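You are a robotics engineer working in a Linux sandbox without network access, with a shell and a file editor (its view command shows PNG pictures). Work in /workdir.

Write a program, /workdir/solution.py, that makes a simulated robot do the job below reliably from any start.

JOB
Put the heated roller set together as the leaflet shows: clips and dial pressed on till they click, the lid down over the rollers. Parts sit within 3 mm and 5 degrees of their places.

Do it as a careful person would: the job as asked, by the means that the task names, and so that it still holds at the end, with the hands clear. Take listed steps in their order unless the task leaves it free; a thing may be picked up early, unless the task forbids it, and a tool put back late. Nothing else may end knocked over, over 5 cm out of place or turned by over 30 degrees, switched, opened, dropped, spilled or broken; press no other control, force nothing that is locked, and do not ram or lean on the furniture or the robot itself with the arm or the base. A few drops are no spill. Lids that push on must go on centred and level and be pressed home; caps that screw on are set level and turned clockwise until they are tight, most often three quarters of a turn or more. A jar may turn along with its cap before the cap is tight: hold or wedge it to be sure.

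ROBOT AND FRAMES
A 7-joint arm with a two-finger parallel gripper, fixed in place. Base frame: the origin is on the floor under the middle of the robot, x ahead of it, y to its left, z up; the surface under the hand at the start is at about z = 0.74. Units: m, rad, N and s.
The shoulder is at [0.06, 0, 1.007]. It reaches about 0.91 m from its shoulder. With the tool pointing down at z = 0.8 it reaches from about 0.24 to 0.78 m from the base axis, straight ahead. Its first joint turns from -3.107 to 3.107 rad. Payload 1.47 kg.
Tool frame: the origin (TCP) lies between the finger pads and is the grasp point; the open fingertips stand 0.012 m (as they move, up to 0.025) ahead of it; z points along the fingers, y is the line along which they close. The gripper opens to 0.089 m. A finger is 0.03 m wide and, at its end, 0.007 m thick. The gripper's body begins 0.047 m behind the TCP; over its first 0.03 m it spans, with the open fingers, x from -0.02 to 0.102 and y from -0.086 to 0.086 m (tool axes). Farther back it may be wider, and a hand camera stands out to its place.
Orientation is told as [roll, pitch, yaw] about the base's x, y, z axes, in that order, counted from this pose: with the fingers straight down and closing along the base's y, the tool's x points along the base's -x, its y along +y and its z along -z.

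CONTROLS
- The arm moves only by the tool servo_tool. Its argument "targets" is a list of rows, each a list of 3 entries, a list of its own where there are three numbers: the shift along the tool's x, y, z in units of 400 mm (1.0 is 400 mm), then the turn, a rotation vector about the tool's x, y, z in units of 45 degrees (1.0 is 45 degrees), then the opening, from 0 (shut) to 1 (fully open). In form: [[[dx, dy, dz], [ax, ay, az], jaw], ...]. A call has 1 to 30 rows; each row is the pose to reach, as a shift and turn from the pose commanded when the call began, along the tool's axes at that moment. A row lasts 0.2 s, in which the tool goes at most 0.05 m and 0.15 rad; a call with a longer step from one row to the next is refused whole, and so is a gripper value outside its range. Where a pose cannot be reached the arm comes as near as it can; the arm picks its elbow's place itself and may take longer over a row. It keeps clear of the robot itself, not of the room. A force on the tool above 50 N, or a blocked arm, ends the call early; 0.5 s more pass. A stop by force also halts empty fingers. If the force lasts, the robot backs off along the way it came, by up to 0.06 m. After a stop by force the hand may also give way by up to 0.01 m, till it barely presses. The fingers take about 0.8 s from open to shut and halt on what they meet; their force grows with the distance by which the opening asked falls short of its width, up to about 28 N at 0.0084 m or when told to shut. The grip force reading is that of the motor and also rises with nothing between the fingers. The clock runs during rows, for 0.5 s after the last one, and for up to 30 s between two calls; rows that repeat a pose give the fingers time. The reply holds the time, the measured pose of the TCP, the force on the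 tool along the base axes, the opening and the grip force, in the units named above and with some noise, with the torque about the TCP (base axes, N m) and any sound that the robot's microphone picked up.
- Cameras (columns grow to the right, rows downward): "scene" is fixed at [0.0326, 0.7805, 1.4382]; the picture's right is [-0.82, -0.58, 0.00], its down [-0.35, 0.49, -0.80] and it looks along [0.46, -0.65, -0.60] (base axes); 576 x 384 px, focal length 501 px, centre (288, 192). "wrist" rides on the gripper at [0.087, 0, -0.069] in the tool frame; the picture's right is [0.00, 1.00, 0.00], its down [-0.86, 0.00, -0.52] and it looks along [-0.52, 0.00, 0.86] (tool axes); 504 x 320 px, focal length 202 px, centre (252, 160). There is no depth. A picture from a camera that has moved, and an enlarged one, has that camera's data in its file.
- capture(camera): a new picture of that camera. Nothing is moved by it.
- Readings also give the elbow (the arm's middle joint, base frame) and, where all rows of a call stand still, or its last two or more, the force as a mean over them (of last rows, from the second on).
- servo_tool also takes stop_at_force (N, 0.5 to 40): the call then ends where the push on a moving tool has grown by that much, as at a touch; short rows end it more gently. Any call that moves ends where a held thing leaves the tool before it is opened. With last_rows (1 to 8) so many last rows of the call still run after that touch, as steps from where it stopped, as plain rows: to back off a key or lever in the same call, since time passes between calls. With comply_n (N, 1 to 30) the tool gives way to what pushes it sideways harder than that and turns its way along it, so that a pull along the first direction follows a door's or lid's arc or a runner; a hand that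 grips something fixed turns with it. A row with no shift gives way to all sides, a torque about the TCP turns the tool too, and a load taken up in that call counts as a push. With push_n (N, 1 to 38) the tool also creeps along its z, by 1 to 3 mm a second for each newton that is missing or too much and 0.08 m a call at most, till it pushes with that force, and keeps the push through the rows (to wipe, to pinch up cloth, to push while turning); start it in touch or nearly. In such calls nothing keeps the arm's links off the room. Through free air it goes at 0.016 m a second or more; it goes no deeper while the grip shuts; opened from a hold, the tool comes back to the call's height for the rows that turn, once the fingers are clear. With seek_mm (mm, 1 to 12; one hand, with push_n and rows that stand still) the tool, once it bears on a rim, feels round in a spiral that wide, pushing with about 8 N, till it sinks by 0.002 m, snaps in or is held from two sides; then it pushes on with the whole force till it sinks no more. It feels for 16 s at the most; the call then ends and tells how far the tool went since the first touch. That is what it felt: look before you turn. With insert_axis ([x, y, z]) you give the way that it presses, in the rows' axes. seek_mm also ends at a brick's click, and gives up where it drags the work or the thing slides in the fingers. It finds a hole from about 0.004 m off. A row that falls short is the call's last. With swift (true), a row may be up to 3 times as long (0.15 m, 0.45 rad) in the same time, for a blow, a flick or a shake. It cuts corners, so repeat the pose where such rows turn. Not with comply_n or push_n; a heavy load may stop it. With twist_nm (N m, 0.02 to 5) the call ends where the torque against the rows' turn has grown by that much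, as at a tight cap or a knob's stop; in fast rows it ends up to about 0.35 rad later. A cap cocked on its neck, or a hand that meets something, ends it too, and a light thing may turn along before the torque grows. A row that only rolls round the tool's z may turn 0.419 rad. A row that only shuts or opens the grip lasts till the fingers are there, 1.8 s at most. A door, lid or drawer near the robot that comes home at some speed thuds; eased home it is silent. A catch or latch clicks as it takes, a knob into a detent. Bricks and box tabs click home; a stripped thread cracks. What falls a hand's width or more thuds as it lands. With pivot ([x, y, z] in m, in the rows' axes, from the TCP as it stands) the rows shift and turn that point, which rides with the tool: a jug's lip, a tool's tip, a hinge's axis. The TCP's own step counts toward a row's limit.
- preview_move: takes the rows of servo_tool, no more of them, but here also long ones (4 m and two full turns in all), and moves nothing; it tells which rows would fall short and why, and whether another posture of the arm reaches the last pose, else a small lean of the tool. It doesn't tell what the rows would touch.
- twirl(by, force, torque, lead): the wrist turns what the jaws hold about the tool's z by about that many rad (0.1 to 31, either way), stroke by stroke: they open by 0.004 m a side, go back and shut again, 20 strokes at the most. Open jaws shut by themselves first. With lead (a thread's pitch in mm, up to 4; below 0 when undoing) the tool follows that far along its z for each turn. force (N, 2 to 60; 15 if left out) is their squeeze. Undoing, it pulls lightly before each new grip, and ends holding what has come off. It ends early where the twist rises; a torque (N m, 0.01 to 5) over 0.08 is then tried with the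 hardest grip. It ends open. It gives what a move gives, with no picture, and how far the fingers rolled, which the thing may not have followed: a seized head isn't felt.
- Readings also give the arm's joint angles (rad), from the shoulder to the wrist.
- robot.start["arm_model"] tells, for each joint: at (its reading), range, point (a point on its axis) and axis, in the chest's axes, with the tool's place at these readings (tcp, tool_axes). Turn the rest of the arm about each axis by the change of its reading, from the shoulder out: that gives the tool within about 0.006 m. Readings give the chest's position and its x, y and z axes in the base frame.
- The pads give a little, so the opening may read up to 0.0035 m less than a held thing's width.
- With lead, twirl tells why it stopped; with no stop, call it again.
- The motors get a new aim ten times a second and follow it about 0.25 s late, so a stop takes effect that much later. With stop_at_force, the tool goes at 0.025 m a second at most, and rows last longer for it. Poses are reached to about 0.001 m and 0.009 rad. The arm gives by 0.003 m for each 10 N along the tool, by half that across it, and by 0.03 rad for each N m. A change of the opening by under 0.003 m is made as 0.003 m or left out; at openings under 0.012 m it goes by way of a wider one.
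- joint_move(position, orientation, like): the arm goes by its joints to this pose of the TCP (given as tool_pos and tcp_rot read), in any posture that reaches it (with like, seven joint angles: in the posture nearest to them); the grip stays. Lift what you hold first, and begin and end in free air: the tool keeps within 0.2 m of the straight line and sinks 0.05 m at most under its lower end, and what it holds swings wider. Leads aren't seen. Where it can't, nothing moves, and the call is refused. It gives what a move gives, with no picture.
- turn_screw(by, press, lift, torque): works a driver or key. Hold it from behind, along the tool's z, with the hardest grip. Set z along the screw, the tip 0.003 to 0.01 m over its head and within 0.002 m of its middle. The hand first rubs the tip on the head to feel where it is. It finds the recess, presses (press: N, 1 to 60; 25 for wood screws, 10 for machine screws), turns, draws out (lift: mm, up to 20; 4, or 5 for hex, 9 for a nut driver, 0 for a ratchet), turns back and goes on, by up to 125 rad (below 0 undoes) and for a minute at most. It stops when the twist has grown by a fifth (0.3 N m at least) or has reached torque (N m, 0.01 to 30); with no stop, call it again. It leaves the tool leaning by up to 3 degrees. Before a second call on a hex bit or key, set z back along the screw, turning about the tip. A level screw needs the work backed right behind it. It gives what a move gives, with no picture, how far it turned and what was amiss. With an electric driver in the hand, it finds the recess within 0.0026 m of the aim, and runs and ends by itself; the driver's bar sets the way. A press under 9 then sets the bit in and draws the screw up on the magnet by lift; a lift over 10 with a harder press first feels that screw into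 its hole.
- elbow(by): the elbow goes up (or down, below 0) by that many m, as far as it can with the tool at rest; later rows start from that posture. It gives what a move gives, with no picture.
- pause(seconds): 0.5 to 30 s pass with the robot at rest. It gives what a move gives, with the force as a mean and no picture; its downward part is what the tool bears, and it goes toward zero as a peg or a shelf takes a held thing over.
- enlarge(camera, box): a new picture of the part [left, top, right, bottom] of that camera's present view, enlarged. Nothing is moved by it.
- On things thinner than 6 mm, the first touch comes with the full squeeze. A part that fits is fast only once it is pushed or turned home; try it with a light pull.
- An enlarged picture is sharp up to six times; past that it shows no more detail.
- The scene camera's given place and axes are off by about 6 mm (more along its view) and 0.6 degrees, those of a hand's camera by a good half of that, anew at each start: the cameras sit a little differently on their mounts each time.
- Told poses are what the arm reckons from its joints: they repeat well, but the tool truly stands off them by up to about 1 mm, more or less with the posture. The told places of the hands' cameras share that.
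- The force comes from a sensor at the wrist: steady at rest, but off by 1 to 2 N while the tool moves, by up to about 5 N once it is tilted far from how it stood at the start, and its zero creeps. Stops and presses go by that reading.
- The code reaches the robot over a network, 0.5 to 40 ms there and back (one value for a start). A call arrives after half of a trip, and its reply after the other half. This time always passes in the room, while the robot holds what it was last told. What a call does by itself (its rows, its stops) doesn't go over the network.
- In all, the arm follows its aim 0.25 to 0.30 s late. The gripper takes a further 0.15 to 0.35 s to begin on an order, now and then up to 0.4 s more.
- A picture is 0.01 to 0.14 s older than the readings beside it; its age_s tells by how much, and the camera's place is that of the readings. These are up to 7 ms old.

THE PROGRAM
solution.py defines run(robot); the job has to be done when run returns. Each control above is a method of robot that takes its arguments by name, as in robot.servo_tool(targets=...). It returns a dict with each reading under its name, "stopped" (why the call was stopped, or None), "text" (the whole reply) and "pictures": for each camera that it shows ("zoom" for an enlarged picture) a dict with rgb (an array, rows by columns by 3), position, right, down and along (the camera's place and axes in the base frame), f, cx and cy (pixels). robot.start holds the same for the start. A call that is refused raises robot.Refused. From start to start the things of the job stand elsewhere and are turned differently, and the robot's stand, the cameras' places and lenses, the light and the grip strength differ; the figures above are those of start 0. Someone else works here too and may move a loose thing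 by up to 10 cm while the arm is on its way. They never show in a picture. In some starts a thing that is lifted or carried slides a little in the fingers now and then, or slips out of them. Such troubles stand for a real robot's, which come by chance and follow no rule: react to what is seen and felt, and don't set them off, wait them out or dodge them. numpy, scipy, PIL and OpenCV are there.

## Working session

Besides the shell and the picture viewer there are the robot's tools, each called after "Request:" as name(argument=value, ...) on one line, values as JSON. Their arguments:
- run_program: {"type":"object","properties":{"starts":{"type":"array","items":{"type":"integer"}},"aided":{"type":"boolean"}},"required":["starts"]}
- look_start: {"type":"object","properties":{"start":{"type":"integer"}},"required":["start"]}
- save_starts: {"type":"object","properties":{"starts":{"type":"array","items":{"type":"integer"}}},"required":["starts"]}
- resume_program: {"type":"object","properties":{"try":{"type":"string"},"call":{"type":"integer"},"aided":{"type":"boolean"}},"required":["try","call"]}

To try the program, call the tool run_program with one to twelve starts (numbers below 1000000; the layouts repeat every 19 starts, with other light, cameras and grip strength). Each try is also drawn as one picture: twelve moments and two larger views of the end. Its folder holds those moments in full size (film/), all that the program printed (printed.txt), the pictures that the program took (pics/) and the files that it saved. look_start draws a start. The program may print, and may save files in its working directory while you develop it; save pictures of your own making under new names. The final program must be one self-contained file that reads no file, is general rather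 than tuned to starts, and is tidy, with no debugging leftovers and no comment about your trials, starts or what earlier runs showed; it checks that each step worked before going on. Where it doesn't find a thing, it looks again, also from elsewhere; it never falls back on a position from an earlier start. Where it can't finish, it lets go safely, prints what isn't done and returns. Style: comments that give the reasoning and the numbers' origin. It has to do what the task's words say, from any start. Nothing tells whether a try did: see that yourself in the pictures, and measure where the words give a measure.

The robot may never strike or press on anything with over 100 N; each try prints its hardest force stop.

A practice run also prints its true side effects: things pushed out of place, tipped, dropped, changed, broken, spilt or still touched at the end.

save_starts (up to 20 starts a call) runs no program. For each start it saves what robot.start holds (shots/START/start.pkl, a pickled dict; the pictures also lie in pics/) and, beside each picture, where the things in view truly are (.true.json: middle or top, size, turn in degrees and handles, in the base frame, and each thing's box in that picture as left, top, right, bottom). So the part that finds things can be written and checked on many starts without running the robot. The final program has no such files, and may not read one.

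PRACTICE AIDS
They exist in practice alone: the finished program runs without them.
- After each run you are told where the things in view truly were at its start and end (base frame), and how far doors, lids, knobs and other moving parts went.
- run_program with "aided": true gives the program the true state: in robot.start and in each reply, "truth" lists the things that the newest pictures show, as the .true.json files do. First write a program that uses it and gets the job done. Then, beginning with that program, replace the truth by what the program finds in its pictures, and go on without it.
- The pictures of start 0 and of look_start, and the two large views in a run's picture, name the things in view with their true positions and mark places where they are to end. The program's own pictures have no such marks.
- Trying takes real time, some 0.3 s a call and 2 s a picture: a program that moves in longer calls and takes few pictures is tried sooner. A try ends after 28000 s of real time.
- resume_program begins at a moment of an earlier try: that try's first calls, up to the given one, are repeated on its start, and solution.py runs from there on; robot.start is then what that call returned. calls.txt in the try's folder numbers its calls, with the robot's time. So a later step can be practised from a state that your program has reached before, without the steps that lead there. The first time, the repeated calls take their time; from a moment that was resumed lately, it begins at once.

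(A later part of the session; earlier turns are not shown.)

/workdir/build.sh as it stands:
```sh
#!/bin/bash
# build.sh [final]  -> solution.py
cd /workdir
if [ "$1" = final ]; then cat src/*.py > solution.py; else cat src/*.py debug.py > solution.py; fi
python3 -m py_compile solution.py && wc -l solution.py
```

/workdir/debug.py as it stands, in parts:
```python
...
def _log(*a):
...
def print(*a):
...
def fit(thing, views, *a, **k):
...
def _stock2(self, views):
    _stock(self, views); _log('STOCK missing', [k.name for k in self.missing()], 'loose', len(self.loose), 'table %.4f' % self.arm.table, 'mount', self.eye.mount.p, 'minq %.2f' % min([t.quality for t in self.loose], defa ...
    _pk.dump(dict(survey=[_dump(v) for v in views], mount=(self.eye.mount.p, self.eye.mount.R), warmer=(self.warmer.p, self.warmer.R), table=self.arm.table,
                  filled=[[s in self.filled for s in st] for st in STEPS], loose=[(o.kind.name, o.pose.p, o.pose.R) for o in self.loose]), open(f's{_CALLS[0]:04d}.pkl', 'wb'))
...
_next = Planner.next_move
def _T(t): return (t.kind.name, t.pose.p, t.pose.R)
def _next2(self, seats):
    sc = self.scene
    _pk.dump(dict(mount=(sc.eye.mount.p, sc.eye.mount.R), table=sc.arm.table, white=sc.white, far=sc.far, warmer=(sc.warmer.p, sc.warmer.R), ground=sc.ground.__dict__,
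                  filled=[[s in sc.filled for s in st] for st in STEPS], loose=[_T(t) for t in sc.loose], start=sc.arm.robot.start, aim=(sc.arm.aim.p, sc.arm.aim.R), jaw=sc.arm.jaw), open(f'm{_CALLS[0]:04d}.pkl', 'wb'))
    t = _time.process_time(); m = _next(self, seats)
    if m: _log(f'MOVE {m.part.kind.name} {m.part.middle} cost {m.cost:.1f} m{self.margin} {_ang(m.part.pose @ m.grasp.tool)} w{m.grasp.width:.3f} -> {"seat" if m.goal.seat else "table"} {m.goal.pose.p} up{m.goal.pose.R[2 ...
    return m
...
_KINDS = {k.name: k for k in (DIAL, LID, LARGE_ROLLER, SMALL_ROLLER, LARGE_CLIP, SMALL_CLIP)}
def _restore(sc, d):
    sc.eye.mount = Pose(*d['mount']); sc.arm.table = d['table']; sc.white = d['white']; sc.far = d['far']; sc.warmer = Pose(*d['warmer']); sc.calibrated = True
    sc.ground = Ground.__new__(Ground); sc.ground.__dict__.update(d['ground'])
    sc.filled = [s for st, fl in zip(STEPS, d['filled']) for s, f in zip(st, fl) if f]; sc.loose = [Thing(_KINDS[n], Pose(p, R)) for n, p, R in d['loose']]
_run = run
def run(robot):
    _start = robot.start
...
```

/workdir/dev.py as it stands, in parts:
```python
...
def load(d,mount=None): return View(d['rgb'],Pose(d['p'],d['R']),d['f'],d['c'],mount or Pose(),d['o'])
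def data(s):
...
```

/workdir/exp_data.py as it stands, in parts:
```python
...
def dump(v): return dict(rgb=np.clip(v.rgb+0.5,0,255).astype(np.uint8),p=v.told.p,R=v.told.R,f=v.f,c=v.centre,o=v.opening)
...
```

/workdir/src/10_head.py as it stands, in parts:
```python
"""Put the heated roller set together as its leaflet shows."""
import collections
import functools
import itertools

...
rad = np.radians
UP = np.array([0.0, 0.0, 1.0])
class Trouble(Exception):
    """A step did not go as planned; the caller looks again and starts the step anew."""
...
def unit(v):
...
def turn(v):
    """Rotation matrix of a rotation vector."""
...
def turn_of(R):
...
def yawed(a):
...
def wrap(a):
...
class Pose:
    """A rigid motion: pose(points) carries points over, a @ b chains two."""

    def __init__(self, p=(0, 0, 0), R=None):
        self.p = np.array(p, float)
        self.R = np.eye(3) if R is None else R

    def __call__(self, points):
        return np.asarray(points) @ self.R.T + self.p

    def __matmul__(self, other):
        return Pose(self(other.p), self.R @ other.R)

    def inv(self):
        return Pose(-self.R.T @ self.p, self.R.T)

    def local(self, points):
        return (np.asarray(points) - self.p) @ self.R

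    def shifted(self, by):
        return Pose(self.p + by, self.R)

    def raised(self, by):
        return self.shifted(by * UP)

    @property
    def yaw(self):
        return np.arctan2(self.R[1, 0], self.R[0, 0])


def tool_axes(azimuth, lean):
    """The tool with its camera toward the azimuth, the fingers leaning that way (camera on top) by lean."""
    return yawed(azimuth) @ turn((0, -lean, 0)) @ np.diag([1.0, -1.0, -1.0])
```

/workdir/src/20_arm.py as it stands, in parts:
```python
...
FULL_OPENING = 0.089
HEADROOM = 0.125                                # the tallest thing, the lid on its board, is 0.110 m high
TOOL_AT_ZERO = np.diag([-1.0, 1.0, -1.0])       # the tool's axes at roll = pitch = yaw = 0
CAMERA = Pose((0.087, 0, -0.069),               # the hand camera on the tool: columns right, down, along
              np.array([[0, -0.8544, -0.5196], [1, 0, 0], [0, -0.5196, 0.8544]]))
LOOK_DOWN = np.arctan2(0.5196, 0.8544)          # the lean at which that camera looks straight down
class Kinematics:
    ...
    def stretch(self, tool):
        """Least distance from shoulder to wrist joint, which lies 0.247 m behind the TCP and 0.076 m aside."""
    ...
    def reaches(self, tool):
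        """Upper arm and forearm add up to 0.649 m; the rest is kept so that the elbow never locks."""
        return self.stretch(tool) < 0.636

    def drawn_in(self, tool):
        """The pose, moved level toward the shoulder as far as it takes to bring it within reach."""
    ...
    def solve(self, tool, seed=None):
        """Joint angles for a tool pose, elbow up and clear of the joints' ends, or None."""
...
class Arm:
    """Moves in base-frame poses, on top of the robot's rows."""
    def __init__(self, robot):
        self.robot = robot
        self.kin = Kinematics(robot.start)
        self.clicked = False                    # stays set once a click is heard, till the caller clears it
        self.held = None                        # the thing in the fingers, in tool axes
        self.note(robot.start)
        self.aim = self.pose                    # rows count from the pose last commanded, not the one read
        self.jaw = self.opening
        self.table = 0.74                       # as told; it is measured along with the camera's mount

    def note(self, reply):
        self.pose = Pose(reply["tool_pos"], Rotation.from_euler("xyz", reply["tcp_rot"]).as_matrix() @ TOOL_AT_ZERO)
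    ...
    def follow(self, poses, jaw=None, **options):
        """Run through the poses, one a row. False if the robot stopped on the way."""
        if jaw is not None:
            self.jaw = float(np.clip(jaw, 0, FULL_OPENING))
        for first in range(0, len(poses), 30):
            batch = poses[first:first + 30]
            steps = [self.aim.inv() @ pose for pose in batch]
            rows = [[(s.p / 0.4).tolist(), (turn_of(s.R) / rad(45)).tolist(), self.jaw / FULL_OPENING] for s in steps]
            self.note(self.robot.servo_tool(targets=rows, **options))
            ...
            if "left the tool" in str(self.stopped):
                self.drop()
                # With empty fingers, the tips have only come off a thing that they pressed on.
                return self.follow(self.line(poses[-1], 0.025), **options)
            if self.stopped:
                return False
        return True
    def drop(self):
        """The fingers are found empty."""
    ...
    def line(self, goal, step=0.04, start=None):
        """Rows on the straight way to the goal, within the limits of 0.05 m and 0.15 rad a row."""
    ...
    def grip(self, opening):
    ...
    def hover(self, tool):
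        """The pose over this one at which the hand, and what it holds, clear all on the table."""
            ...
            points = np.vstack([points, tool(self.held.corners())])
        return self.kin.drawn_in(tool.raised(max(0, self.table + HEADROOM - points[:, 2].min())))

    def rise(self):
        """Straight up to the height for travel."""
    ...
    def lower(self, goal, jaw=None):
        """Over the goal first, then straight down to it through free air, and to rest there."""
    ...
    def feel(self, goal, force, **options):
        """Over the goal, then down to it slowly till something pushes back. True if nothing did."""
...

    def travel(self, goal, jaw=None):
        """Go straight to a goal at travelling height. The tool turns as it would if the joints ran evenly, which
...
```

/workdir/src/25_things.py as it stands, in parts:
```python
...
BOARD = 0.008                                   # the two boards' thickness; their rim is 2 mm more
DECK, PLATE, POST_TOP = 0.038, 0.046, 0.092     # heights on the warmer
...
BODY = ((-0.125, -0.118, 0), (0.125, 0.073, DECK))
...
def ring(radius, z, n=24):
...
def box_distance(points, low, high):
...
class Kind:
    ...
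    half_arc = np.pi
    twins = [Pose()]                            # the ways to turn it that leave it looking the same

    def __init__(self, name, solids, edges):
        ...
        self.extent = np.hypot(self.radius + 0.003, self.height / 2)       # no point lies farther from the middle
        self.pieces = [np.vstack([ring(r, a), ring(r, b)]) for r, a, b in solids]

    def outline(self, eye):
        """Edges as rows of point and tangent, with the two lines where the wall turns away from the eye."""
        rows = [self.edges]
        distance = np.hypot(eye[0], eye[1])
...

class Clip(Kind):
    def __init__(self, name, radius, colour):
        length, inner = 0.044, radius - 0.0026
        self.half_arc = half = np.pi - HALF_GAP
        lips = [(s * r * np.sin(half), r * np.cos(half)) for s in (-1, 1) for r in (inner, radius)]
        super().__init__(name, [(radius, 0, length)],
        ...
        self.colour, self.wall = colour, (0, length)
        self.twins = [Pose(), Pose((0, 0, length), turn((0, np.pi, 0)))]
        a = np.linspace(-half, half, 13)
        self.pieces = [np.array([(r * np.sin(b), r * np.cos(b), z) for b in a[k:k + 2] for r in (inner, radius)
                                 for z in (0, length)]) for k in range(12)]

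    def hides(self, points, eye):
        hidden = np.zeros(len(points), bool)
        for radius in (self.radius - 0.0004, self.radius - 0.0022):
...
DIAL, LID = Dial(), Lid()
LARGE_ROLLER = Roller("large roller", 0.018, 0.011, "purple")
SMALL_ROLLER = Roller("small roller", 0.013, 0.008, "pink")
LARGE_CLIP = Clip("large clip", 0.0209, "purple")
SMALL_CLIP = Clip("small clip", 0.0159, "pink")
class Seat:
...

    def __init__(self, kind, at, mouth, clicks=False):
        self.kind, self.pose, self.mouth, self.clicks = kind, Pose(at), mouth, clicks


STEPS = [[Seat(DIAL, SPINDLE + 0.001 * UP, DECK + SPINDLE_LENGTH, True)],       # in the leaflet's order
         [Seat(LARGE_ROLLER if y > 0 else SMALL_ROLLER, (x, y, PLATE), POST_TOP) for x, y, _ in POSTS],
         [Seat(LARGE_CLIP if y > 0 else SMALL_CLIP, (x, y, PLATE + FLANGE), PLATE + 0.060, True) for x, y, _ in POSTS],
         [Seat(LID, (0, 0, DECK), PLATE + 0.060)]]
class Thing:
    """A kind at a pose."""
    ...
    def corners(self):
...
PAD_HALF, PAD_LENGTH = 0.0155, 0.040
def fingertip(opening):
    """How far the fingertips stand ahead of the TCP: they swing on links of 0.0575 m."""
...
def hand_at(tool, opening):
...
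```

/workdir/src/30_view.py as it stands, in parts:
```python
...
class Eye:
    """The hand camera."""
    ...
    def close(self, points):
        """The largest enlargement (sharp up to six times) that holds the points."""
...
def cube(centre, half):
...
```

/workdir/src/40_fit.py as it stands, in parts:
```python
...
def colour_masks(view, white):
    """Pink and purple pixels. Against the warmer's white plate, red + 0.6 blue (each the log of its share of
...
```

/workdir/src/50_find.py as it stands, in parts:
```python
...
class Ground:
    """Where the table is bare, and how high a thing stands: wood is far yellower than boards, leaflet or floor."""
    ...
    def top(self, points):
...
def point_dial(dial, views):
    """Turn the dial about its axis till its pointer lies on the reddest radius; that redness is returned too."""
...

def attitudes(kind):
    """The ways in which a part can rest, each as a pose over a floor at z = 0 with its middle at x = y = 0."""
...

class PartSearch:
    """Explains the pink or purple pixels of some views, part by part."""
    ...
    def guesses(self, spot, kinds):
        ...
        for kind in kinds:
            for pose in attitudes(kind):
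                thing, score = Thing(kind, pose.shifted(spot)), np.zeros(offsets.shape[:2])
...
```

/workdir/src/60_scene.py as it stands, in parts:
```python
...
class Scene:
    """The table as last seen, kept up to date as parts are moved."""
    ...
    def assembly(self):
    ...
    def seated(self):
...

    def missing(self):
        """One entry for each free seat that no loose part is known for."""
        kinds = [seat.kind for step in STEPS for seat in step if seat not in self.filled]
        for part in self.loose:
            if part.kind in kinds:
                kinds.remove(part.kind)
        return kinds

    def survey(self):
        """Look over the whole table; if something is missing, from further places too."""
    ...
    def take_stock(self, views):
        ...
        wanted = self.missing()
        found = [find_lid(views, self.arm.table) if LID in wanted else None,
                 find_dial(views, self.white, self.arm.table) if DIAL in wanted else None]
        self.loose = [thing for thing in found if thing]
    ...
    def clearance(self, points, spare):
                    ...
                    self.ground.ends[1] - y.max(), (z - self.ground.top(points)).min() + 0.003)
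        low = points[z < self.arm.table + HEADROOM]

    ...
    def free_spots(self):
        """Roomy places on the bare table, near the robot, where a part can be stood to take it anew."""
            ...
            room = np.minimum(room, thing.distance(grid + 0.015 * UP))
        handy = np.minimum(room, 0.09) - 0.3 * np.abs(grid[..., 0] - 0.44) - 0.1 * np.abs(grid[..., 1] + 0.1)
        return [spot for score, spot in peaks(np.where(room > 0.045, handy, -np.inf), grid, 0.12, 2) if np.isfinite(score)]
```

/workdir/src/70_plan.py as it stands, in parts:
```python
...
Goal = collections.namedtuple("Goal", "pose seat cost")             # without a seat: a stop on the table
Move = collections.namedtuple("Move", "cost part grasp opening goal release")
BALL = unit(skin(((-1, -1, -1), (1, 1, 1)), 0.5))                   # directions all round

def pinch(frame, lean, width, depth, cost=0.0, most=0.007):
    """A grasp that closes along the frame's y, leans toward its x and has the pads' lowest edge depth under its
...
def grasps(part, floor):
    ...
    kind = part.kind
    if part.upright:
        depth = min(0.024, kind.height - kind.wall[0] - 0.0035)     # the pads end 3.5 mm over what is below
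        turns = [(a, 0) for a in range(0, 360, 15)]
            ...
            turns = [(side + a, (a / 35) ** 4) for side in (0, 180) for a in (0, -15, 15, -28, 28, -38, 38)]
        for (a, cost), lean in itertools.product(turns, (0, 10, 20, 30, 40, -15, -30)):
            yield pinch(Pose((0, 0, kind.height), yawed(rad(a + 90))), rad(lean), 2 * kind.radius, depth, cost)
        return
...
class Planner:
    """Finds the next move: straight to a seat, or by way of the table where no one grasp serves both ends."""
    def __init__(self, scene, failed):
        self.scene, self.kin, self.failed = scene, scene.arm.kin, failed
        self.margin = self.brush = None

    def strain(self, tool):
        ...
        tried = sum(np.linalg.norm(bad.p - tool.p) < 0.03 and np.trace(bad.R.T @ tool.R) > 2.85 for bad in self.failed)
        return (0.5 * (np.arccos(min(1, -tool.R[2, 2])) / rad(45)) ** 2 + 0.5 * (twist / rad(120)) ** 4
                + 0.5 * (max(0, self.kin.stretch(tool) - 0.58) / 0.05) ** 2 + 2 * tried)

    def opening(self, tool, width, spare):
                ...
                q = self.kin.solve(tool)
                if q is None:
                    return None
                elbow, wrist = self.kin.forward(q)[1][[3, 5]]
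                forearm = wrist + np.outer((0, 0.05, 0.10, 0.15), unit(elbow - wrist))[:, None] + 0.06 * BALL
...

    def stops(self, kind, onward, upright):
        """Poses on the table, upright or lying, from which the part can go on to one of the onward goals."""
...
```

```bash
cd /workdir; grep -v "look \|hand \|warmer\|feel 6" runs/014_start1/log.txt | cut -c1-120 | head -75
```

```text
[0] MOVE large clip [ 0.6096 -0.3504  0.7713] cost 0.0 m0.004 L0 tw64 w0.042 -> seat [0.6623 0.0222 0.7904] up1 L0 tw-2 
[17]   feel 8 free=False off [0.1 0.1 5.9] F [-0.1  0.1  0.3] o0.0415 click=False
[21]     TRUTH [([0.665, 0.023, 0.813], -90.0, 0)]
[24]     tips cmd 12 z [-0.  -0.2 11.4] F [ 0.  -0.3 -0.1] o0.0377 g0.0 
[25]     tips cmd 6 z [ 0.1 -0.1  6.1] F [-0.1 -0.1 -0.2] o0.0377 g0.0 
[26]     tips cmd 3 z [-0.2 -0.2  2.9] F [0.1 0.2 0.1] o0.0377 g0.1 
[27]     tips cmd 1 z [ 0.2 -0.3  1.7] F [-0.4  0.2  2. ] o0.0377 g0.5 
[28]     tips cmd -1 z [ 0.1 -0.4  1.6] F [-0.1  0.2  4.7] o0.0377 g0.1 
[29]     tips cmd -3 z [ 0.8 -0.2  1.4] F [-1.7  0.1  7.4] o0.0381 g0.5 
[30]     tips cmd -5 z [0.9 0.  1.3] F [-1.3  0.   9.8] o0.0381 g1.1 
[31]     tips cmd -7 z [ 1.5  1.7 -1.3] F [-2.1 -0.4 10.5] o0.0425 g12.7 
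[32]   STOPPED stopped in row 2: the held thing left the tool; the commanded pose is now the measured one [-2.2, -2.3, 4
[33]     tips cmd -9 z [ 2.4  1.8 -1.3] F [-3.8 -0.5 14.8] o0.0422 g10.5 
[34]     tips cmd -11 z [ 2.4  4.  -5. ] F [-2.3 -0.2 13.9] o0.0483 g16.9 
[35]     tips cmd -13 z [ 2.6  0.1 -0.2] F [-8.7 -2.7 22.1] o0.0384 g13.3 
[36]     tips cmd -15 z [ 2.9  1.6 -2.5] F [-5.3 -1.  20.6] o0.0432 g13.1 snap
[37]     tips cmd -17 z [ 3.1  1.6 -2.6] F [-9.1 -1.3 24.4] o0.0432 g15.7 
[38]     tips cmd -19 z [ 3.2  1.6 -2.7] F [-10.4  -1.1  27. ] o0.0435 g15.2 
[40]   STOPPED stopped in row 3: the held thing left the tool; the commanded pose is now the measured one [0.3, -0.1, 0.
[43]     TRUTH [([0.665, 0.022, 0.812], -99.0, 0)]
[43] MOVE small clip [ 0.6808 -0.433   0.7586] cost 1.6 m0.004 L61 tw-41 w0.032 -> seat [0.594  0.031  0.8338] up-1 L30 
[60]   feel 8 free=False off [0.1 0.2 5.3] F [-0.4  0.2  1.4] o0.0316 click=False
[61]     hold cmd 2 z [-0.1  0.3  1.7] F [-0.2 -0.1  1.1] o0.0316 g27.1 
[62]     hold cmd 0 z [0.1 0.3 1.5] F [-0.5 -0.2  3.4] o0.0316 g27.4 
[63]     hold cmd -2 z [0.3 0.3 1.2] F [-1.7  0.1  7. ] o0.0316 g26.7 
[64]     hold cmd -4 z [0.3 0.2 1.2] F [-1.5  0.4  8.5] o0.0316 g26.8 
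[65]     hold cmd -6 z [0.4 0.1 1. ] F [-2.1  0.7 11.7] o0.0316 g26.8 
[66]     hold cmd -8 z [0.8 0.2 0. ] F [-2.8  0.5 13.9] o0.0316 g27.1 snap
[67]     hold cmd -10 z [ 1.2  0.3 -0.7] F [-3.7  0.7 15.9] o0.0316 g26.6 
[68]     hold cmd -12 z [ 1.8  0.4 -2.5] F [-3.3  0.7 16.2] o0.0316 g26.4 
[69]     hold cmd -14 z [ 2.2 -0.1 -4.8] F [-1.9  1.2 15.8] o0.0316 g26.6 
[70]     hold cmd -16 z [ 2.4  0.3 -6.2] F [-1.   0.1 16.7] o0.0316 g26.7 
[71]     hold cmd -18 z [ 3.   0.1 -8.7] F [-0.5  0.1 16.5] o0.0316 g27.5 
[72]     hold cmd -20 z [  3.5   0.  -10.1] F [ 1.4  0.7 16.4] o0.0316 g27.0 
[73]     hold cmd 0 z [ 1.7  0.3 -0.7] F [ 4.3  0.8 -1.4] o0.0316 g26.9 
[74]     turn 3 [0.03, -0.02, -0.01] 
[75]     turn 6 [0.02, 0.0, 0.02] 
[76]     turn 10 [0.06, -0.03, -0.02] 
[77]     turn 0 [0.04, -0.06, 0.0] 
[78]     pull cmd 2 z [ 0.  -0.3  1.5] F [ 0.3  0.3 -0.3] o0.0316 g26.9 
[79]     pull cmd 4 z [ 0.2 -0.1  3.5] F [-0.2  0.1 -0.3] o0.0316 g26.9 
[80]     pull cmd 6 z [ 0.4 -0.2  5.3] F [ 0.3 -0.2 -0.4] o0.0316 g26.7 
[81]     pull cmd 9 z [ 0.  -0.3  9. ] F [ 1.4  0.8 -0.6] o0.0316 g26.8 
[82]     pull cmd 0 z [ 0.2 -0.4 -0.4] F [ 0.2  0.2 -0.2] o0.0316 g26.6 
[86]     TRUTH [([0.596, 0.032, 0.812], -86.0, 0)]
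[86] MOVE small clip [ 0.6775 -0.2498  0.759 ] cost 1.7 m0.004 L50 tw34 w0.032 -> table [ 0.42   -0.1     0.7848] up-1 L
[100]   feel 3 free=False off [ 0.1 -0.7  5.1] F [-0.4 -0.1  1. ] o0.0316 click=True
[102] MOVE small clip [ 0.42   -0.1     0.7628] cost 0.0 m0.004 L0 tw-44 w0.032 -> seat [ 0.5943 -0.0272  0.7898] up1 L0
[118]   feel 8 free=False off [0.5 0.  5.9] F [1.3 0.2 0.9] o0.0316 click=False
[119]     hold cmd 2 z [0.5 0.1 1.9] F [ 3.   0.8 -0.1] o0.0316 g27.3 
[120]     hold cmd 0 z [0.5 0.1 1.9] F [1.5 0.8 3.1] o0.0316 g26.7 
[121]     hold cmd -2 z [0.6 0.  1.8] F [0.  1.1 6.7] o0.0316 g27.3 
[122]     hold cmd -4 z [ 0.7 -0.1  1.8] F [-1.8  1.  10.2] o0.0316 g26.9 
[123]     hold cmd -6 z [ 0.9 -0.1  1.7] F [-1.9  0.  12.7] o0.0316 g26.6 
[124]     hold cmd -8 z [ 1.1 -0.2  1.3] F [-4.1 -0.1 16.6] o0.0316 g26.9 
[125]     hold cmd -10 z [ 1.1 -0.2  1.3] F [-4.6  0.9 19.5] o0.0316 g27.3 
[126]     hold cmd -12 z [ 1.6 -0.3  1.2] F [-6.2  0.9 22.2] o0.0316 g26.9 
[127]     hold cmd -14 z [ 3.   0.1 -3.3] F [-1.5  1.4 16.5] o0.0316 g26.6 
[128]     hold cmd -16 z [ 3.   0.1 -3.4] F [-3.3  0.8 19.3] o0.0316 g26.8 
[129]     hold cmd -18 z [ 3.2  0.2 -6.7] F [-0.3  1.1 16.4] o0.0316 g26.7 
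[130]     hold cmd -20 z [ 3.3  0.2 -6.9] F [-2.5  1.2 20.2] o0.0316 g26.9 
[131]     hold cmd 0 z [ 0.6 -0.1 -1.4] F [ 4.7  0.5 -1.4] o0.0316 g27.3 
[135]     TRUTH [([0.595, -0.026, 0.812], 92.0, 180)]
[135] Traceback (most recent call last):
  File "solution.py", line 1711, in run
    try: _run(Spy())
         ~~~~^^^^^^^
  File "solution.py", line 1619, in run
    job.work()
    ~~~~~~~~^^
  File "solution.py", line 1610, in work
    self.seat()
    ~~~~~~~~~^^
  File "solution.py", line 1749, in _seat
    if _n[0] == 3: raise RuntimeError('end')
```

```bash
cd /workdir
python3 - <<'E'
s=open('src/20_arm.py').read()
s=s.replace('''HEADROOM = 0.125                                # the tallest thing, the lid on its board, is 0.110 m high
''','''HEADROOM = 0.125                                # the tallest thing, the lid on its board, is 0.110 m high
GIVE = 0.0006                                   # m by which the arm falls short of its aim for each N, pushing down
''')
s=s.replace('''        """Upper arm and forearm add up to 0.649 m; the rest is kept so that the elbow never locks."""
        return self.stretch(tool) < 0.636''','''        """Upper arm and forearm add up to 0.649 m; the elbow is kept from locking and from folding up."""
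        return 0.22 < self.stretch(tool) < 0.636''')
s=s.replace('''        self.table = 0.74                       # as told; it is measured along with the camera's mount
''','''        self.table = 0.74                       # as told; it is measured along with the camera's mount
        self.headroom = HEADROOM
''')
s=s.replace("self.table + HEADROOM - points","self.table + self.headroom - points")
s=s.replace('''                self.drop()
                # With empty fingers, the tips have only come off a thing that they pressed on.
                return self.follow(self.line(poses[-1], 0.025), **options)
''','''                self.drop()
                if not options:                 # nothing was held: the tips came off a thing that they pressed on
                    return self.move(poses[-1], 0.025)
''')
s=s.replace('''    def travel(self, goal, jaw=None):''','''    def push(self, touch, force):
        """Push down with about that force from the pose of first touch, then take the spring out of the arm.
        As the arm gives, the tool drifts outward by a fifth of that; aiming inward keeps the push straight."""
        inward = unit((self.kin.shoulder - touch.p) * (1, 1, 0))
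        self.follow(self.line(touch.shifted(GIVE * force * (0.2 * inward - UP)), 0.003), stop_at_force=min(force + 4, 40))
        self.move(Pose((*touch.p[:2], self.pose.p[2]), touch.R))

    def travel(self, goal, jaw=None):''')
open('src/20_arm.py','w').write(s)

s=open('src/25_things.py').read()
s=s.replace('''    twins = [Pose()]                            # the ways to turn it that leave it looking the same
''','''    twins = [Pose()]                            # the ways to turn it that serve as well
''')
s=s.replace('''        self.pieces = [np.vstack([ring(r, a), ring(r, b)]) for r, a, b in solids]

    def outline(self, eye):
        """Edges as rows''','''        self.pieces = [np.vstack([ring(r, a), ring(r, b)]) for r, a, b in solids]
        self.over = Pose((0, 0, self.height), turn((0, np.pi, 0)))          # turns it end for end

    def outline(self, eye):
        """Edges as rows''')
s=s.replace('''class Clip(Kind):
    def __init__(self, name, radius, colour):''','''class Clip(Kind):
    """Its two ends look alike, but it clicks with only one of them down. Till one end has been tried, either will
    do; after that the clip is of the kind .tried, whose frame has the other end for its foot."""

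    def __init__(self, name, radius, colour):''')
s=s.replace('''        self.twins = [Pose(), Pose((0, 0, length), turn((0, np.pi, 0)))]
''','')
s=s.replace('''                                 for z in (0, length)]) for k in range(12)]
''','''                                 for z in (0, length)]) for k in range(12)]
        self.tried = copy.copy(self)
        self.twins = [Pose(), self.over]
''')
s=s.replace('''    def __init__(self, kind, at, mouth, clicks=False):
        self.kind, self.pose, self.mouth, self.clicks = kind, Pose(at), mouth, clicks
''','''    def __init__(self, kind, at, mouth, clicks=False):
        self.kind, self.pose, self.mouth, self.clicks = kind, Pose(at), mouth, clicks

    def takes(self, kind):
        return kind.name == self.kind.name
''')
s=s.replace('''    @property
    def upright(self):
        return self.pose.R[2, 2] > np.cos(rad(20))

    def righted(self):
        """The same thing; a clip that stands on its other end is told as standing on its foot."""
        if isinstance(self.kind, Clip) and self.pose.R[2, 2] < -0.5:
            return Thing(self.kind, self.pose @ self.kind.twins[1], self.quality)
        return self
''','''    @property
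    def stance(self):
        """1 on its foot, -1 on its head, 0 lying."""
        return int(np.sign(self.pose.R[2, 2])) * (abs(self.pose.R[2, 2]) > np.cos(rad(30)))
''')
open('src/25_things.py','w').write(s)
s=open('src/10_head.py').read()
s=s.replace("import collections\n","import collections\nimport copy\n")
open('src/10_head.py','w').write(s)

s=open('src/50_find.py').read()
a=s.index("def attitudes(kind):"); b=s.index("class PartSearch:")
s=s[:a]+'''def attitudes(kind, step):
    """The ways in which a part can rest, at yaws a step apart: poses over a floor at z = 0, its middle at x = y = 0."""
    if isinstance(kind, Clip):
        tilts = (0, 90, -90, 180)               # it lies as an arch or on its back
    else:
        tilts = (0, 93 if isinstance(kind, Roller) else 90, 180)            # the flange props a lying roller
    for tilt in tilts:
        R = turn((rad(tilt), 0, 0))
        rim = np.vstack(kind.pieces + [ring(r, z) for r, z, _ in kind.solids if isinstance(kind, Roller)]) @ R.T
        middle = R @ (0, 0, kind.height / 2)
        resting = Pose((-middle[0], -middle[1], -rim[:, 2].min()), R)
        either_end = len(kind.twins) == 2
        span = 1 if isinstance(kind, Roller) and tilt in (0, 180) else 180 if either_end and tilt else 360
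        if not (either_end and tilt == 180):
            yield from (Pose(R=yawed(yaw)) @ resting for yaw in rad(np.arange(0, span, step)))


'''+s[b:]
s=s.replace("for pose in attitudes(kind):","for pose in attitudes(kind, 15):")
open('src/50_find.py','w').write(s)

s=open('src/60_scene.py').read()
s=s.replace('''        kinds = [seat.kind for step in STEPS for seat in step if seat not in self.filled]
        for part in self.loose:
            if part.kind in kinds:
                kinds.remove(part.kind)
        return kinds
''','''        free = collections.Counter(seat.kind.name for step in STEPS for seat in step if seat not in self.filled)
        return free - collections.Counter(part.kind.name for part in self.loose)
''').replace('"""One entry for each free seat that no loose part is known for."""','"""The names, with their counts, of the parts that are neither seated nor known to lie about."""')
s=s.replace("if LID in wanted","if LID.name in wanted").replace("if DIAL in wanted","if DIAL.name in wanted")
s=s.replace('''        handy = np.minimum(room, 0.09) - 0.3 * np.abs(grid[..., 0] - 0.44) - 0.1 * np.abs(grid[..., 1] + 0.1)''','''        reach = np.hypot(grid[..., 0], grid[..., 1])            # at 0.5 m the hand can lean both ways
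        handy = np.minimum(room, 0.09) - 0.3 * np.abs(reach - 0.5) - 0.1 * np.abs(grid[..., 1] + 0.1)''')
s=s.replace("handy, -np.inf), grid, 0.12, 2)","handy, -np.inf), grid, 0.12, 3)")
s=s.replace("low = points[z < self.arm.table + HEADROOM]","low = points[z < self.arm.table + self.arm.headroom]")
s=s.replace('''    def missing(self):''','''    def on_warmer(self, part):
        return box_distance(self.warmer.local(part.middle) * (1, 1, 0), *BODY) <= 0

    def missing(self):''')
open('src/60_scene.py','w').write(s)

s=open('src/70_plan.py').read()
s=s.replace('''    if part.upright:
        depth =''','''    if part.stance:
        end = Pose() if part.stance > 0 else kind.over
        depth =''')
s=s.replace("yield pinch(Pose((0, 0, kind.height), yawed(rad(a + 90)))","yield pinch(end @ Pose((0, 0, kind.height), yawed(rad(a + 90)))")
s=s.replace("(0, 10, 20, 30, 40, -15, -30)):\n            yield pinch(end","(0, 10, 20, 30, 40, 50, -15, -30, -40)):\n            yield pinch(end")
s=s.replace('''        self.scene, self.kin, self.failed = scene, scene.arm.kin, failed
        self.margin = self.brush = None''','''        self.scene, self.kin, self.failed = scene, scene.arm.kin, failed
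        self.margin, self.brush = ROOM[-1]''')
s=s.replace('''BALL = unit''','''ROOM = ((0.004, 0), (0.0015, 0), (0.001, 0.006))                    # gap kept round the hand; how far loose parts may be brushed
BALL = unit''')
s=s.replace('''        return (0.5 * (np.arccos(min(1, -tool.R[2, 2])) / rad(45)) ** 2 + 0.5 * (twist / rad(120)) ** 4
                + 0.5 * (max(0, self.kin.stretch(tool) - 0.58) / 0.05) ** 2 + 2 * tried)''','''        stretch = max(0, abs(self.kin.stretch(tool) - 0.43) - 0.15)
        return (0.5 * (np.arccos(min(1, -tool.R[2, 2])) / rad(45)) ** 2 + 0.5 * (twist / rad(120)) ** 4
                + 0.5 * (stretch / 0.05) ** 2 + 2 * tried)''')
s=s.replace('''                if q is None:
                    return None
                elbow''','''                if q is None or self.kin.solve(self.scene.arm.hover(tool)) is None:
                    return None
                elbow''')
a=s.index("    def stops(self")
s=s[:a]+'''    def stops(self, kind, stance, onward):
        """Poses of that stance on the table from which the part can go on to one of the onward goals."""
        things = [Thing(kind, pose.shifted(spot)) for spot in self.scene.free_spots() for pose in attitudes(kind, 45)]
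        moves = [self.move(thing, onward) for thing in things if thing.stance == stance and kind is not LID]
        return [Goal(move.part.pose, None, move.cost + 0.7) for move in moves if move]

    def next_move(self, parts, seats):
        """One grasp turns a part by a right angle at most, so the way back from a seat leads over a stop on its
        foot, one lying and one on its head. Each stop counts as much as an awkward pose. Room is better than none,
        and loose parts are brushed aside only when nothing else is left."""
        for self.margin, self.brush in ROOM:
            goals = {part.kind: [Goal(self.scene.warmer @ seat.pose, seat, 0) for seat in seats if seat.takes(part.kind)]
                     for part in parts}
            moves = [self.move(part, goals[part.kind]) for part in parts]
            for count, stance in enumerate((1, 0, -1), 1):
                if any(move and move.cost < 1.5 * count for move in moves):
                    break
                stops = {kind: self.stops(kind, stance, onward) for kind, onward in goals.items()}
                goals = {kind: onward + stops[kind] for kind, onward in goals.items()}
                moves += [self.move(part, stops[part.kind]) for part in parts]
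            if any(moves):
                return min(filter(None, moves), key=lambda move: move.cost)
        return None
'''
open('src/70_plan.py','w').write(s)
E
cat > src/80_job.py <<'E'


# ---------------------------------------------------------------- the job

class Job:
    def __init__(self, robot):
        self.arm = Arm(robot)
        self.eye = Eye(self.arm)
        self.scene = Scene(self.arm, self.eye)
        self.failed = []                        # tool poses that went wrong; the planner tries others first
        self.planner = Planner(self.scene, self.failed)
        self.move = None                        # the move under way

    # ---- close looks

    def refit(self, guesses, view, spread, others=(), axes=np.eye(3)):
        """The best fit from some guesses, each tried by its colour's border first and by edges alone."""
        kind = guesses[0].kind
        masks = [colour_masks(view, self.scene.white)[kind.colour]] if kind.colour else None
        found = []
        for guess in guesses:
            for reaches in ((0.007, 0.005, 0.003, 0.0015, 0.001, 0.0006), (0.002, 0.0015, 0.001, 0.0006)):
                thing = fit(guess, [view], spread, reaches, others, masks, axes, guesses[0].pose)
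                if kind is DIAL:
                    thing = fit(point_dial(thing, [view])[0], [view], spread, (0.001, 0.0006, 0.0006), others, None, axes)
                found.append(thing)
        return max(found, key=lambda thing: thing.quality)

    def look_at(self, part, turns=(0,)):
        """Measure a part from close by; it may have been moved since it was last seen, or turned by about so much."""
        view = self.eye.close(np.vstack([cube(corner, 0.012) for corner in part.corners()]))
        others = [thing for thing in self.scene.loose + self.scene.seated()
                  if np.linalg.norm(thing.middle - part.middle) > 0.001]
        guesses = [Thing(part.kind, part.pose @ Pose(R=yawed(rad(a)))) for a in turns]
        seen = self.refit(guesses, view, (0.004, 0.004, 0.002, 0.03, 0.03, 0.15), others)
        if seen.quality < 0.45:
            raise Trouble(f"the {part.kind.name} is not where it was")
        return seen

    def look_in_hand(self):
        """Measure how the part sits in the fingers. The pads centre it and square it, but let it slide along them,
        turn about their closing line and roll about its own axis."""
        arm = self.arm
        self.check_grip()
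        view = self.eye.close(arm.pose(np.vstack([cube(corner, 0.008) for corner in arm.held.corners()])))
        part, closing = Thing(arm.held.kind, arm.pose @ arm.held.pose), arm.pose.R[:, 1]
        along = part.pose.R[:, 2] if abs(part.pose.R[:, 2] @ closing) < 0.7 else part.pose.R[:, 1]
        across = unit(np.cross(closing, along))
        guesses = [Thing(part.kind, part.pose.raised(-sag)) for sag in (0, 0.006)]
        seen = self.refit(guesses, view, (0.001, 0.003, 0.003, 0.1, 0.15, 0.015),
                          axes=np.c_[closing, np.cross(across, closing), across])
        if seen.quality < 0.4:
            raise Trouble(f"the {part.kind.name} does not sit in the fingers as it should")
        arm.held = Thing(part.kind, arm.pose.inv() @ seen.pose)

    def look_at_warmer(self, seat):
        """Measure the warmer round a seat. The same camera has just measured the part from the same place, so
        the errors of arm and camera drop out between the two."""
        arm, scene = self.arm, self.scene
        half = (0.13, 0.08, 0) if seat.kind is LID else (0.07, 0.07, 0)
        view = self.eye.close(scene.warmer(cube((*seat.pose.p[:2], 0.07), half)))
        seen = fit(Thing(scene.assembly(), scene.warmer), [view], (0.003, 0.003, 0.001, 1e-4, 1e-4, 0.02),
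                   (0.004, 0.002, 0.0015, 0.001), [Thing(arm.held.kind, arm.pose @ arm.held.pose)])
        if seen.quality < 0.45:
            raise Trouble("the warmer is not where it was")
        scene.warmer = seen.pose

    # ---- taking and setting down

    def check_grip(self):
        if self.arm.opening < self.move.grasp.width - 0.006:
            self.arm.drop()

    def grasp(self):
        """Go over the move's part, look at it, and close the fingers on it."""
        arm, move = self.arm, self.move
        arm.travel(arm.hover(move.part.pose @ move.grasp.tool), jaw=FULL_OPENING)
        part = self.look_at(move.part)
        self.move = move._replace(part=part)
        tool = part.pose @ move.grasp.tool
        over_it = part.corners()[:, 2].max() + 0.008 - hand_at(tool, move.opening)[:, 2].min()
        arm.lower(tool.raised(over_it + 0.012 * self.scene.on_warmer(part)), jaw=move.opening)
        if not arm.feel(tool, 6) and arm.pose.p[2] > tool.p[2] + 0.004:
            self.failed.append(tool)
            raise Trouble(f"the fingers met something on the way to the {part.kind.name}")
        held = Thing(part.kind, arm.pose.inv() @ part.pose)
        arm.grip(0)
        if abs(arm.opening - move.grasp.width) > 0.005:
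            self.failed.append(tool)
            arm.grip(max(arm.opening + 0.008, move.opening))
            raise Trouble(f"the fingers did not close on the {part.kind.name} alone")
        arm.held = Thing(part.kind, held.pose.shifted((0, -held.middle[1] * (part.kind is not LID), 0)))

    def take(self):
        arm, part = self.arm, self.move.part
        self.grasp()
        self.scene.loose.remove(part)
        if self.scene.on_warmer(part):          # gently, so that a roller stays on its post
            arm.move(arm.kin.drawn_in(arm.aim.raised(0.06)), 0.005)
        arm.rise()
        self.check_grip()

    def carry(self, pose):
        self.arm.travel(self.arm.hover(pose @ self.arm.held.pose.inv()))
        self.look_in_hand()

    def let_go(self, opening):
        self.arm.held = None
        self.arm.grip(opening)
        self.arm.rise()

    def set_down(self, pose, opening):
        """Onto the table or a board, by touch."""
        arm, kind = self.arm, self.arm.held.kind
        tool = pose @ arm.held.pose.inv()
        arm.lower(tool.raised(0.012))
        self.check_grip()
        arm.feel(tool.raised(-0.006), 3)
        self.let_go(opening)
        self.scene.loose.append(Thing(kind, pose))

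    # ---- seating

    def slide_on(self, seat, twin):
        """Bring the part down onto its seat; if it catches on the way, lift it, measure again and retry."""
        arm = self.arm
        for _ in range(4):
            self.look_at_warmer(seat)
            tool = self.scene.warmer @ seat.pose @ twin @ arm.held.pose.inv()
            arm.lower(tool.raised(seat.mouth - seat.pose.p[2] + 0.006))
            self.check_grip()
            arm.feel(tool.raised(-0.004), 8)
            self.check_grip()
            if arm.pose.p[2] < tool.p[2] + 0.005:
                return tool
            arm.rise()
            self.look_in_hand()
        raise Trouble(f"the {seat.kind.name} does not go on")

    def plan_in_place(self, part, seat):
        """A move that takes a part where it sits and leaves it square on its seat."""
        self.move = self.planner.move(part, [Goal(self.scene.warmer @ seat.pose, seat, 0)])
        if self.move is None:
            raise Trouble(f"there is no room to work on the {seat.kind.name}")

    def press_with_fingertips(self, seat):
        """A part slides in the fingers at about 16 N, which may be too little for the click: push on its top.
        On a clip's thin wall the tips only stay if they squeeze the roller, and slide down it."""
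        arm, kind = self.arm, seat.kind
        part = Thing(kind, self.scene.warmer @ seat.pose)
        self.plan_in_place(part, seat)
        R = (part.pose @ self.move.grasp.tool).R
        width = 0 if kind is DIAL else 2 * kind.radius - 0.0058
        corner = -np.sign(R[2, 0]) * (PAD_HALF - 0.003) * (abs(R[2, 0]) > 0.1)      # leaning pads touch with that
        touch = Pose(part.pose((0, 0, kind.height + 0.002)) - R @ (corner, 0, fingertip(width)), R)
        arm.travel(arm.hover(touch), jaw=width and width + 0.008)
        arm.lower(touch.raised(0.02))
        arm.feel(touch.raised(0.002), 6)
        if width:
            arm.grip(width - 0.003)
        arm.push(touch, 36 if width else 28)
        self.let_go(width and width + 0.008)

    def seat(self):
        arm, scene, goal, kind = self.arm, self.scene, self.move.goal, self.move.part.kind
        seat = goal.seat
        arm.clicked = False
        tool = self.slide_on(seat, (scene.warmer @ seat.pose).inv() @ goal.pose)
        if seat.clicks and not arm.clicked:
            arm.push(tool, 20)
        if kind is LID:
            arm.headroom = HEADROOM + DECK - BOARD
        self.let_go(self.move.release)
        for _ in range(2 if kind is DIAL else 1):
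            if seat.clicks and not arm.clicked:
                self.press_with_fingertips(seat)
        pose = scene.warmer @ seat.pose
        if seat.clicks and not arm.clicked:     # it is taken off again; a clip is then tried the other way up
            scene.loose.append(Thing(DIAL, pose) if kind is DIAL else Thing(seat.kind.tried, pose @ kind.over))
            return
        seen = self.look_at(Thing(seat.kind, pose))
        miss = pose.inv() @ seen.pose
        print(f"{seat.kind.name}: off by {np.round(miss.p * 1000, 1)} mm, {np.round(np.degrees(turn_of(miss.R)), 1)} deg")
        if np.linalg.norm(seen.middle - Thing(kind, pose).middle) > 0.003 and not seat.clicks:
            scene.loose.append(seen)
        else:
            scene.filled.append(seat)

    def square(self, seat):
        """Look straight down on a clip and, if its gap is off, turn it; its roller turns with it on the post."""
        arm, scene = self.arm, self.scene
        for _ in range(3):
            pose = scene.warmer @ seat.pose
            R = tool_axes(np.arctan2(pose.p[1], pose.p[0]), LOOK_DOWN)
            arm.travel(arm.hover(Pose(pose((0, -0.02, 0)) - R @ CAMERA.p, R)))
            seen = self.look_at(Thing(seat.kind, pose), turns=(0, -8, 8, -16, 16))
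            error = wrap(seen.pose.yaw - pose.yaw)
            print(f"{seat.kind.name}: off by {np.degrees(error):.1f} deg")
            if abs(error) < rad(2.5):
                return
            self.plan_in_place(seen, seat)
            self.grasp()
            arm.held = None
            about = Pose(seen.pose.p, yawed(-error)) @ Pose(-seen.pose.p)
            arm.move(about @ arm.aim, rest=1)
            self.let_go(self.move.release)
        raise Trouble(f"a {seat.kind.name} does not stay square")

    # ---- the whole

    def work(self):
        """Go on from the present state; any Trouble leads back here, to a fresh look at the table."""
        arm, scene = self.arm, self.scene
        arm.rise()
        if arm.held:
            arm.travel(arm.hover(self.move.part.pose @ arm.held.pose.inv()))
            self.set_down(self.move.part.pose, self.move.opening)
        scene.survey()
        for step in STEPS:
            if step[0].kind is LID:
                for seat in STEPS[2]:
                    self.square(seat)
            while seats := [seat for seat in step if seat not in scene.filled]:
                parts = [part for part in scene.loose if any(seat.takes(part.kind) for seat in seats)]
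                self.move = self.planner.next_move([part for part in parts if scene.on_warmer(part)] or parts, seats)
                if self.move is None:
                    raise Trouble(f"no {seats[0].kind.name} can be taken")
                self.take()
                self.carry(self.move.goal.pose)
                if self.move.goal.seat:
                    self.seat()
                else:
                    self.set_down(self.move.goal.pose, self.move.release)


def run(robot):
    job = Job(robot)
    for _ in range(5):
        try:
            job.work()
            print("done")
            return
        except Trouble as trouble:
            print(f"Looking again: {trouble}.")
    print("not done")
E
python3 - <<'E'
s=open('debug.py').read()
s=s.replace("def _next2(self, seats):","def _next2(self, parts, seats):").replace("m = _next(self, seats)","m = _next(self, parts, seats)")
s=s.replace("[k.name for k in self.missing()]","dict(self.missing())")
s=s.replace("def _T(t): return (t.kind.name, t.pose.p, t.pose.R)","def _T(t): return (t.kind.name + '!' * (isinstance(t.kind, Clip) and len(t.kind.twins) == 1), t.pose.p, t.pose.R)")
s=s.replace("def _restore(sc, d):","_KINDS.update({k.name + '!': k.tried for k in (LARGE_CLIP, SMALL_CLIP)})\ndef _restore(sc, d):")
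s=s.replace("f'MOVE {m.part.kind.name} {m.part.middle} cost","f'MOVE {_T(m.part)[0]} {m.part.middle} st{m.part.stance} cost")
s=s.replace('''_run = run
''','''_push = Arm.push
def _push2(self, touch, force):
    _follow = self.follow; out = []
    def f(*a, **k):
        r = _follow(*a, **k); out.append(f'{"" if r else "STOP "}{np.round((self.pose.p - touch.p) * 1000, 1)} F{np.round(self.force, 0)} o{self.opening:.4f} g{_LAST[0]["grip_force"]}'); return r
    self.follow = f
    try: _push(self, touch, force)
    finally: del self.follow
    _log(f'  push {force}', ' | '.join(out), f'click={self.clicked}')
Arm.push = _push2
_run = run
''')
open('debug.py','w').write(s)
E
./build.sh; cat t_pl.py | head -40
```

```text
1787 solution.py
exec(open('t_find.py').read())
cal=pickle.load(open('cal.pkl','rb'))
class R: start=pickle.load(open('/workdir/shots/0/start.pkl','rb'))
def ang(T): return 'L%2.0f tw%4.0f s%.2f'%(np.degrees(np.arccos(min(1,-T.R[2,2]))),np.degrees(wrap(T.yaw-np.arctan2(T.p[1],T.p[0]-.06))),arm.kin.stretch(T))
for s in list(map(int,sys.argv[2:])) or range(29,39):
    d=data(s); c=cal[s]; V=[load(v,Pose(c[0],c[1])) for v in d['survey']]
    arm=Arm(R); arm.table=c[2][2]; sc=Scene(arm,None); sc.warmer=Pose(c[2],c[3]); sc.take_stock(V); out=[]; T0=time.time()
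    for step in STEPS:
        while seats:=[x for x in step if x not in sc.filled]:
            t0=time.time(); P=Planner(sc,[]); m=P.next_move(seats)
            if not m: print('  NO MOVE',[(p.kind.name,p.middle) for p in sc.loose]); break
            out.append(f"{m.part.kind.name[0]}{m.part.kind.name.split()[-1][0]}{'' if m.goal.seat else '>' if m.goal.pose.R[2,2]**2>.5 else '>>'}{m.cost:.1f}{'' if P.margin==.004 else '!' if P.brush==0 else '!!'}")
            if sys.argv[1]=='v': print(m.part.kind.name,m.part.middle[:2],'%.1f'%m.cost,ang(m.part.pose@m.grasp.tool),'->',m.goal.pose.p[:2],ang(m.goal.pose@m.grasp.tool),P.margin,'%.1fs'%(time.time()-t0))
            sc.loose.remove(m.part)
            if m.goal.seat: sc.filled.append(m.goal.seat)
            else: sc.loose.append(Thing(m.part.kind,m.goal.pose).righted())
    print(s,' '.join(out),'%.0fs'%(time.time()-T0))
```

```bash
cd /workdir; cat > t_pl.py <<'E'
exec(open('t_find.py').read())
cal=pickle.load(open('cal.pkl','rb'))
class R: start=pickle.load(open('/workdir/shots/0/start.pkl','rb'))
def ang(T): return 'L%2.0f tw%4.0f s%.2f'%(np.degrees(np.arccos(min(1,-T.R[2,2]))),np.degrees(wrap(T.yaw-np.arctan2(T.p[1],T.p[0]-.06))),arm.kin.stretch(T))
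import os
for s in list(map(int,sys.argv[2:])) or range(29,39):
    d=data(s); c=cal[s]
    arm=Arm(R); arm.table=c[2][2]; sc=Scene(arm,None); sc.warmer=Pose(c[2],c[3]); K={k.name:k for k in (DIAL,LID,LARGE_ROLLER,SMALL_ROLLER,LARGE_CLIP,SMALL_CLIP)}
    f=f'/tmp/stock{s}.pkl'
    if os.path.exists(f):
        g,L,sc.far=pickle.load(open(f,'rb')); sc.ground=Ground.__new__(Ground); sc.ground.__dict__.update(g); sc.loose=[Thing(K[n],Pose(p,r)) for n,p,r in L]
    else:
        sc.take_stock([load(v,Pose(c[0],c[1])) for v in d['survey']]); pickle.dump((sc.ground.__dict__,[(t.kind.name,t.pose.p,t.pose.R) for t in sc.loose],sc.far),open(f,'wb'))
    out=[]; T0=time.time(); P=Planner(sc,[])
    for step in STEPS:
        while seats:=[x for x in step if x not in sc.filled]:
            parts=[p for p in sc.loose if any(x.takes(p.kind) for x in seats)]
            t0=time.time(); m=P.next_move([p for p in parts if sc.on_warmer(p)] or parts,seats)
            if not m or len(out)>70: print('  NO MOVE',[(p.kind.name,p.middle) for p in sc.loose]); break
            k=m.part.kind; st=Thing(k,m.goal.pose).stance
            if k.name[0]!='d' and 'roller' not in k.name or m.cost>1: out.append(f"{k.name[0]}{k.name.split()[-1][0]}{'' if m.goal.seat else '^_v'[1-st]}{m.cost:.1f}{'' if P.margin==.004 else '!' if P.brush==0 else '!!'}")
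            if sys.argv[1]=='v': print(k.name,m.part.middle[:2],'%.1f'%m.cost,ang(m.part.pose@m.grasp.tool),'->',m.goal.pose.p[:2],ang(m.goal.pose@m.grasp.tool),P.margin,'%.1fs'%(time.time()-t0))
            sc.loose.remove(m.part)
            if m.goal.seat and isinstance(k,Clip) and len(k.twins)==2: sc.loose.append(Thing(k.tried,sc.warmer@m.goal.seat.pose@k.over))
            elif m.goal.seat: sc.filled.append(m.goal.seat)
            else: sc.loose.append(Thing(k,m.goal.pose))
    print(s,'yaw %.0f'%np.degrees(sc.warmer.yaw),' '.join(out),'%.0fs'%(time.time()-T0),flush=True)
E
(timeout 560 python3 t_pl.py n 29 30 31 > /tmp/a.txt 2>&1 &) ; timeout 560 python3 t_pl.py n 34 35 36; sleep 5; cat /tmp/a.txt
```

```text
34 yaw 15 sr_2.9 sr1.2 lc0.8 lc_3.7 lc1.1 lc_3.9 sc1.5 scv4.2 lc1.6 scv1.9 sc0.1 sc_3.7 sc1.3 sc2.0 scv4.1 lc^2.2 lc0.2 lc_2.2 lc1.2 lc_3.7 lc^2.2 lc0.2 sc_2.8 sc1.6 scv3.8 sc_3.1 sc1.4 sc_2.9 sc1.1 sc_3.5 sc1.5 ll0.2 263s
35 yaw -95 scv1.7 sc0.0 sc_2.9 sc1.1 lcv1.8 lc0.0 lcv4.5 lcv1.8 lc0.0 lcv4.4 scv1.9 sc0.0 sc_3.0 sc1.1 sc^2.1 sc0.0 sc_2.9 sc1.1 sc_2.7 scv1.8 sc0.0 sc_2.9 sc1.1 lc_3.7 lc^1.8 lc0.0 lc_3.7 lc^1.8 lc0.0 lcv4.4 lc_3.8 lc^1.8 lc0.0 lc_3.7 lc^1.8 lc0.1 ll0.2 265s
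29 yaw -85 sc0.0 sc_2.9 lc0.0 lcv4.3 sc1.1 scv2.0 sc0.0 sc_2.9 sc1.1 lc^2.7 lc0.2 lcv4.5 sc_2.7 scv2.0 sc0.0 sc_3.1 sc1.1 lc_3.2 lc^1.9 lc0.0 lcv4.8 sc_3.3 sc^1.7 sc0.0 sc_3.0 sc1.1 lc_3.7 lc^1.9 lc0.1 lc_3.8 lc^1.9 lc0.0 lc_3.8 lc^1.9 lc0.1 ll0.3 320s
```

```bash
cd /workdir; pkill -f t_pl.py; cat > summ.py <<'E'
import sys,glob,re
for d in sorted(glob.glob(f'runs/{sys.argv[1]}_start*'),key=lambda d:int(d.split('start')[1])):
    L=open(d+'/log.txt').read().split('\n')
    print('==',d,'moves',sum(' MOVE ' in l for l in L),'presses',sum('push 36' in l for l in L),'jm',sum('JOINT' in l for l in L),L[-2][:40])
    for i,l in enumerate(L):
        if re.search(r'Looking|HEARD|Traceback|Error|not done',l) or ('STOPPED' in l and 'push' not in L[i-1]+L[i+1]+L[i-2]) or ("STOCK" in l and '{}' not in l): print('  ',l[:150])
E
./build.sh
```

```text
1787 solution.py
```

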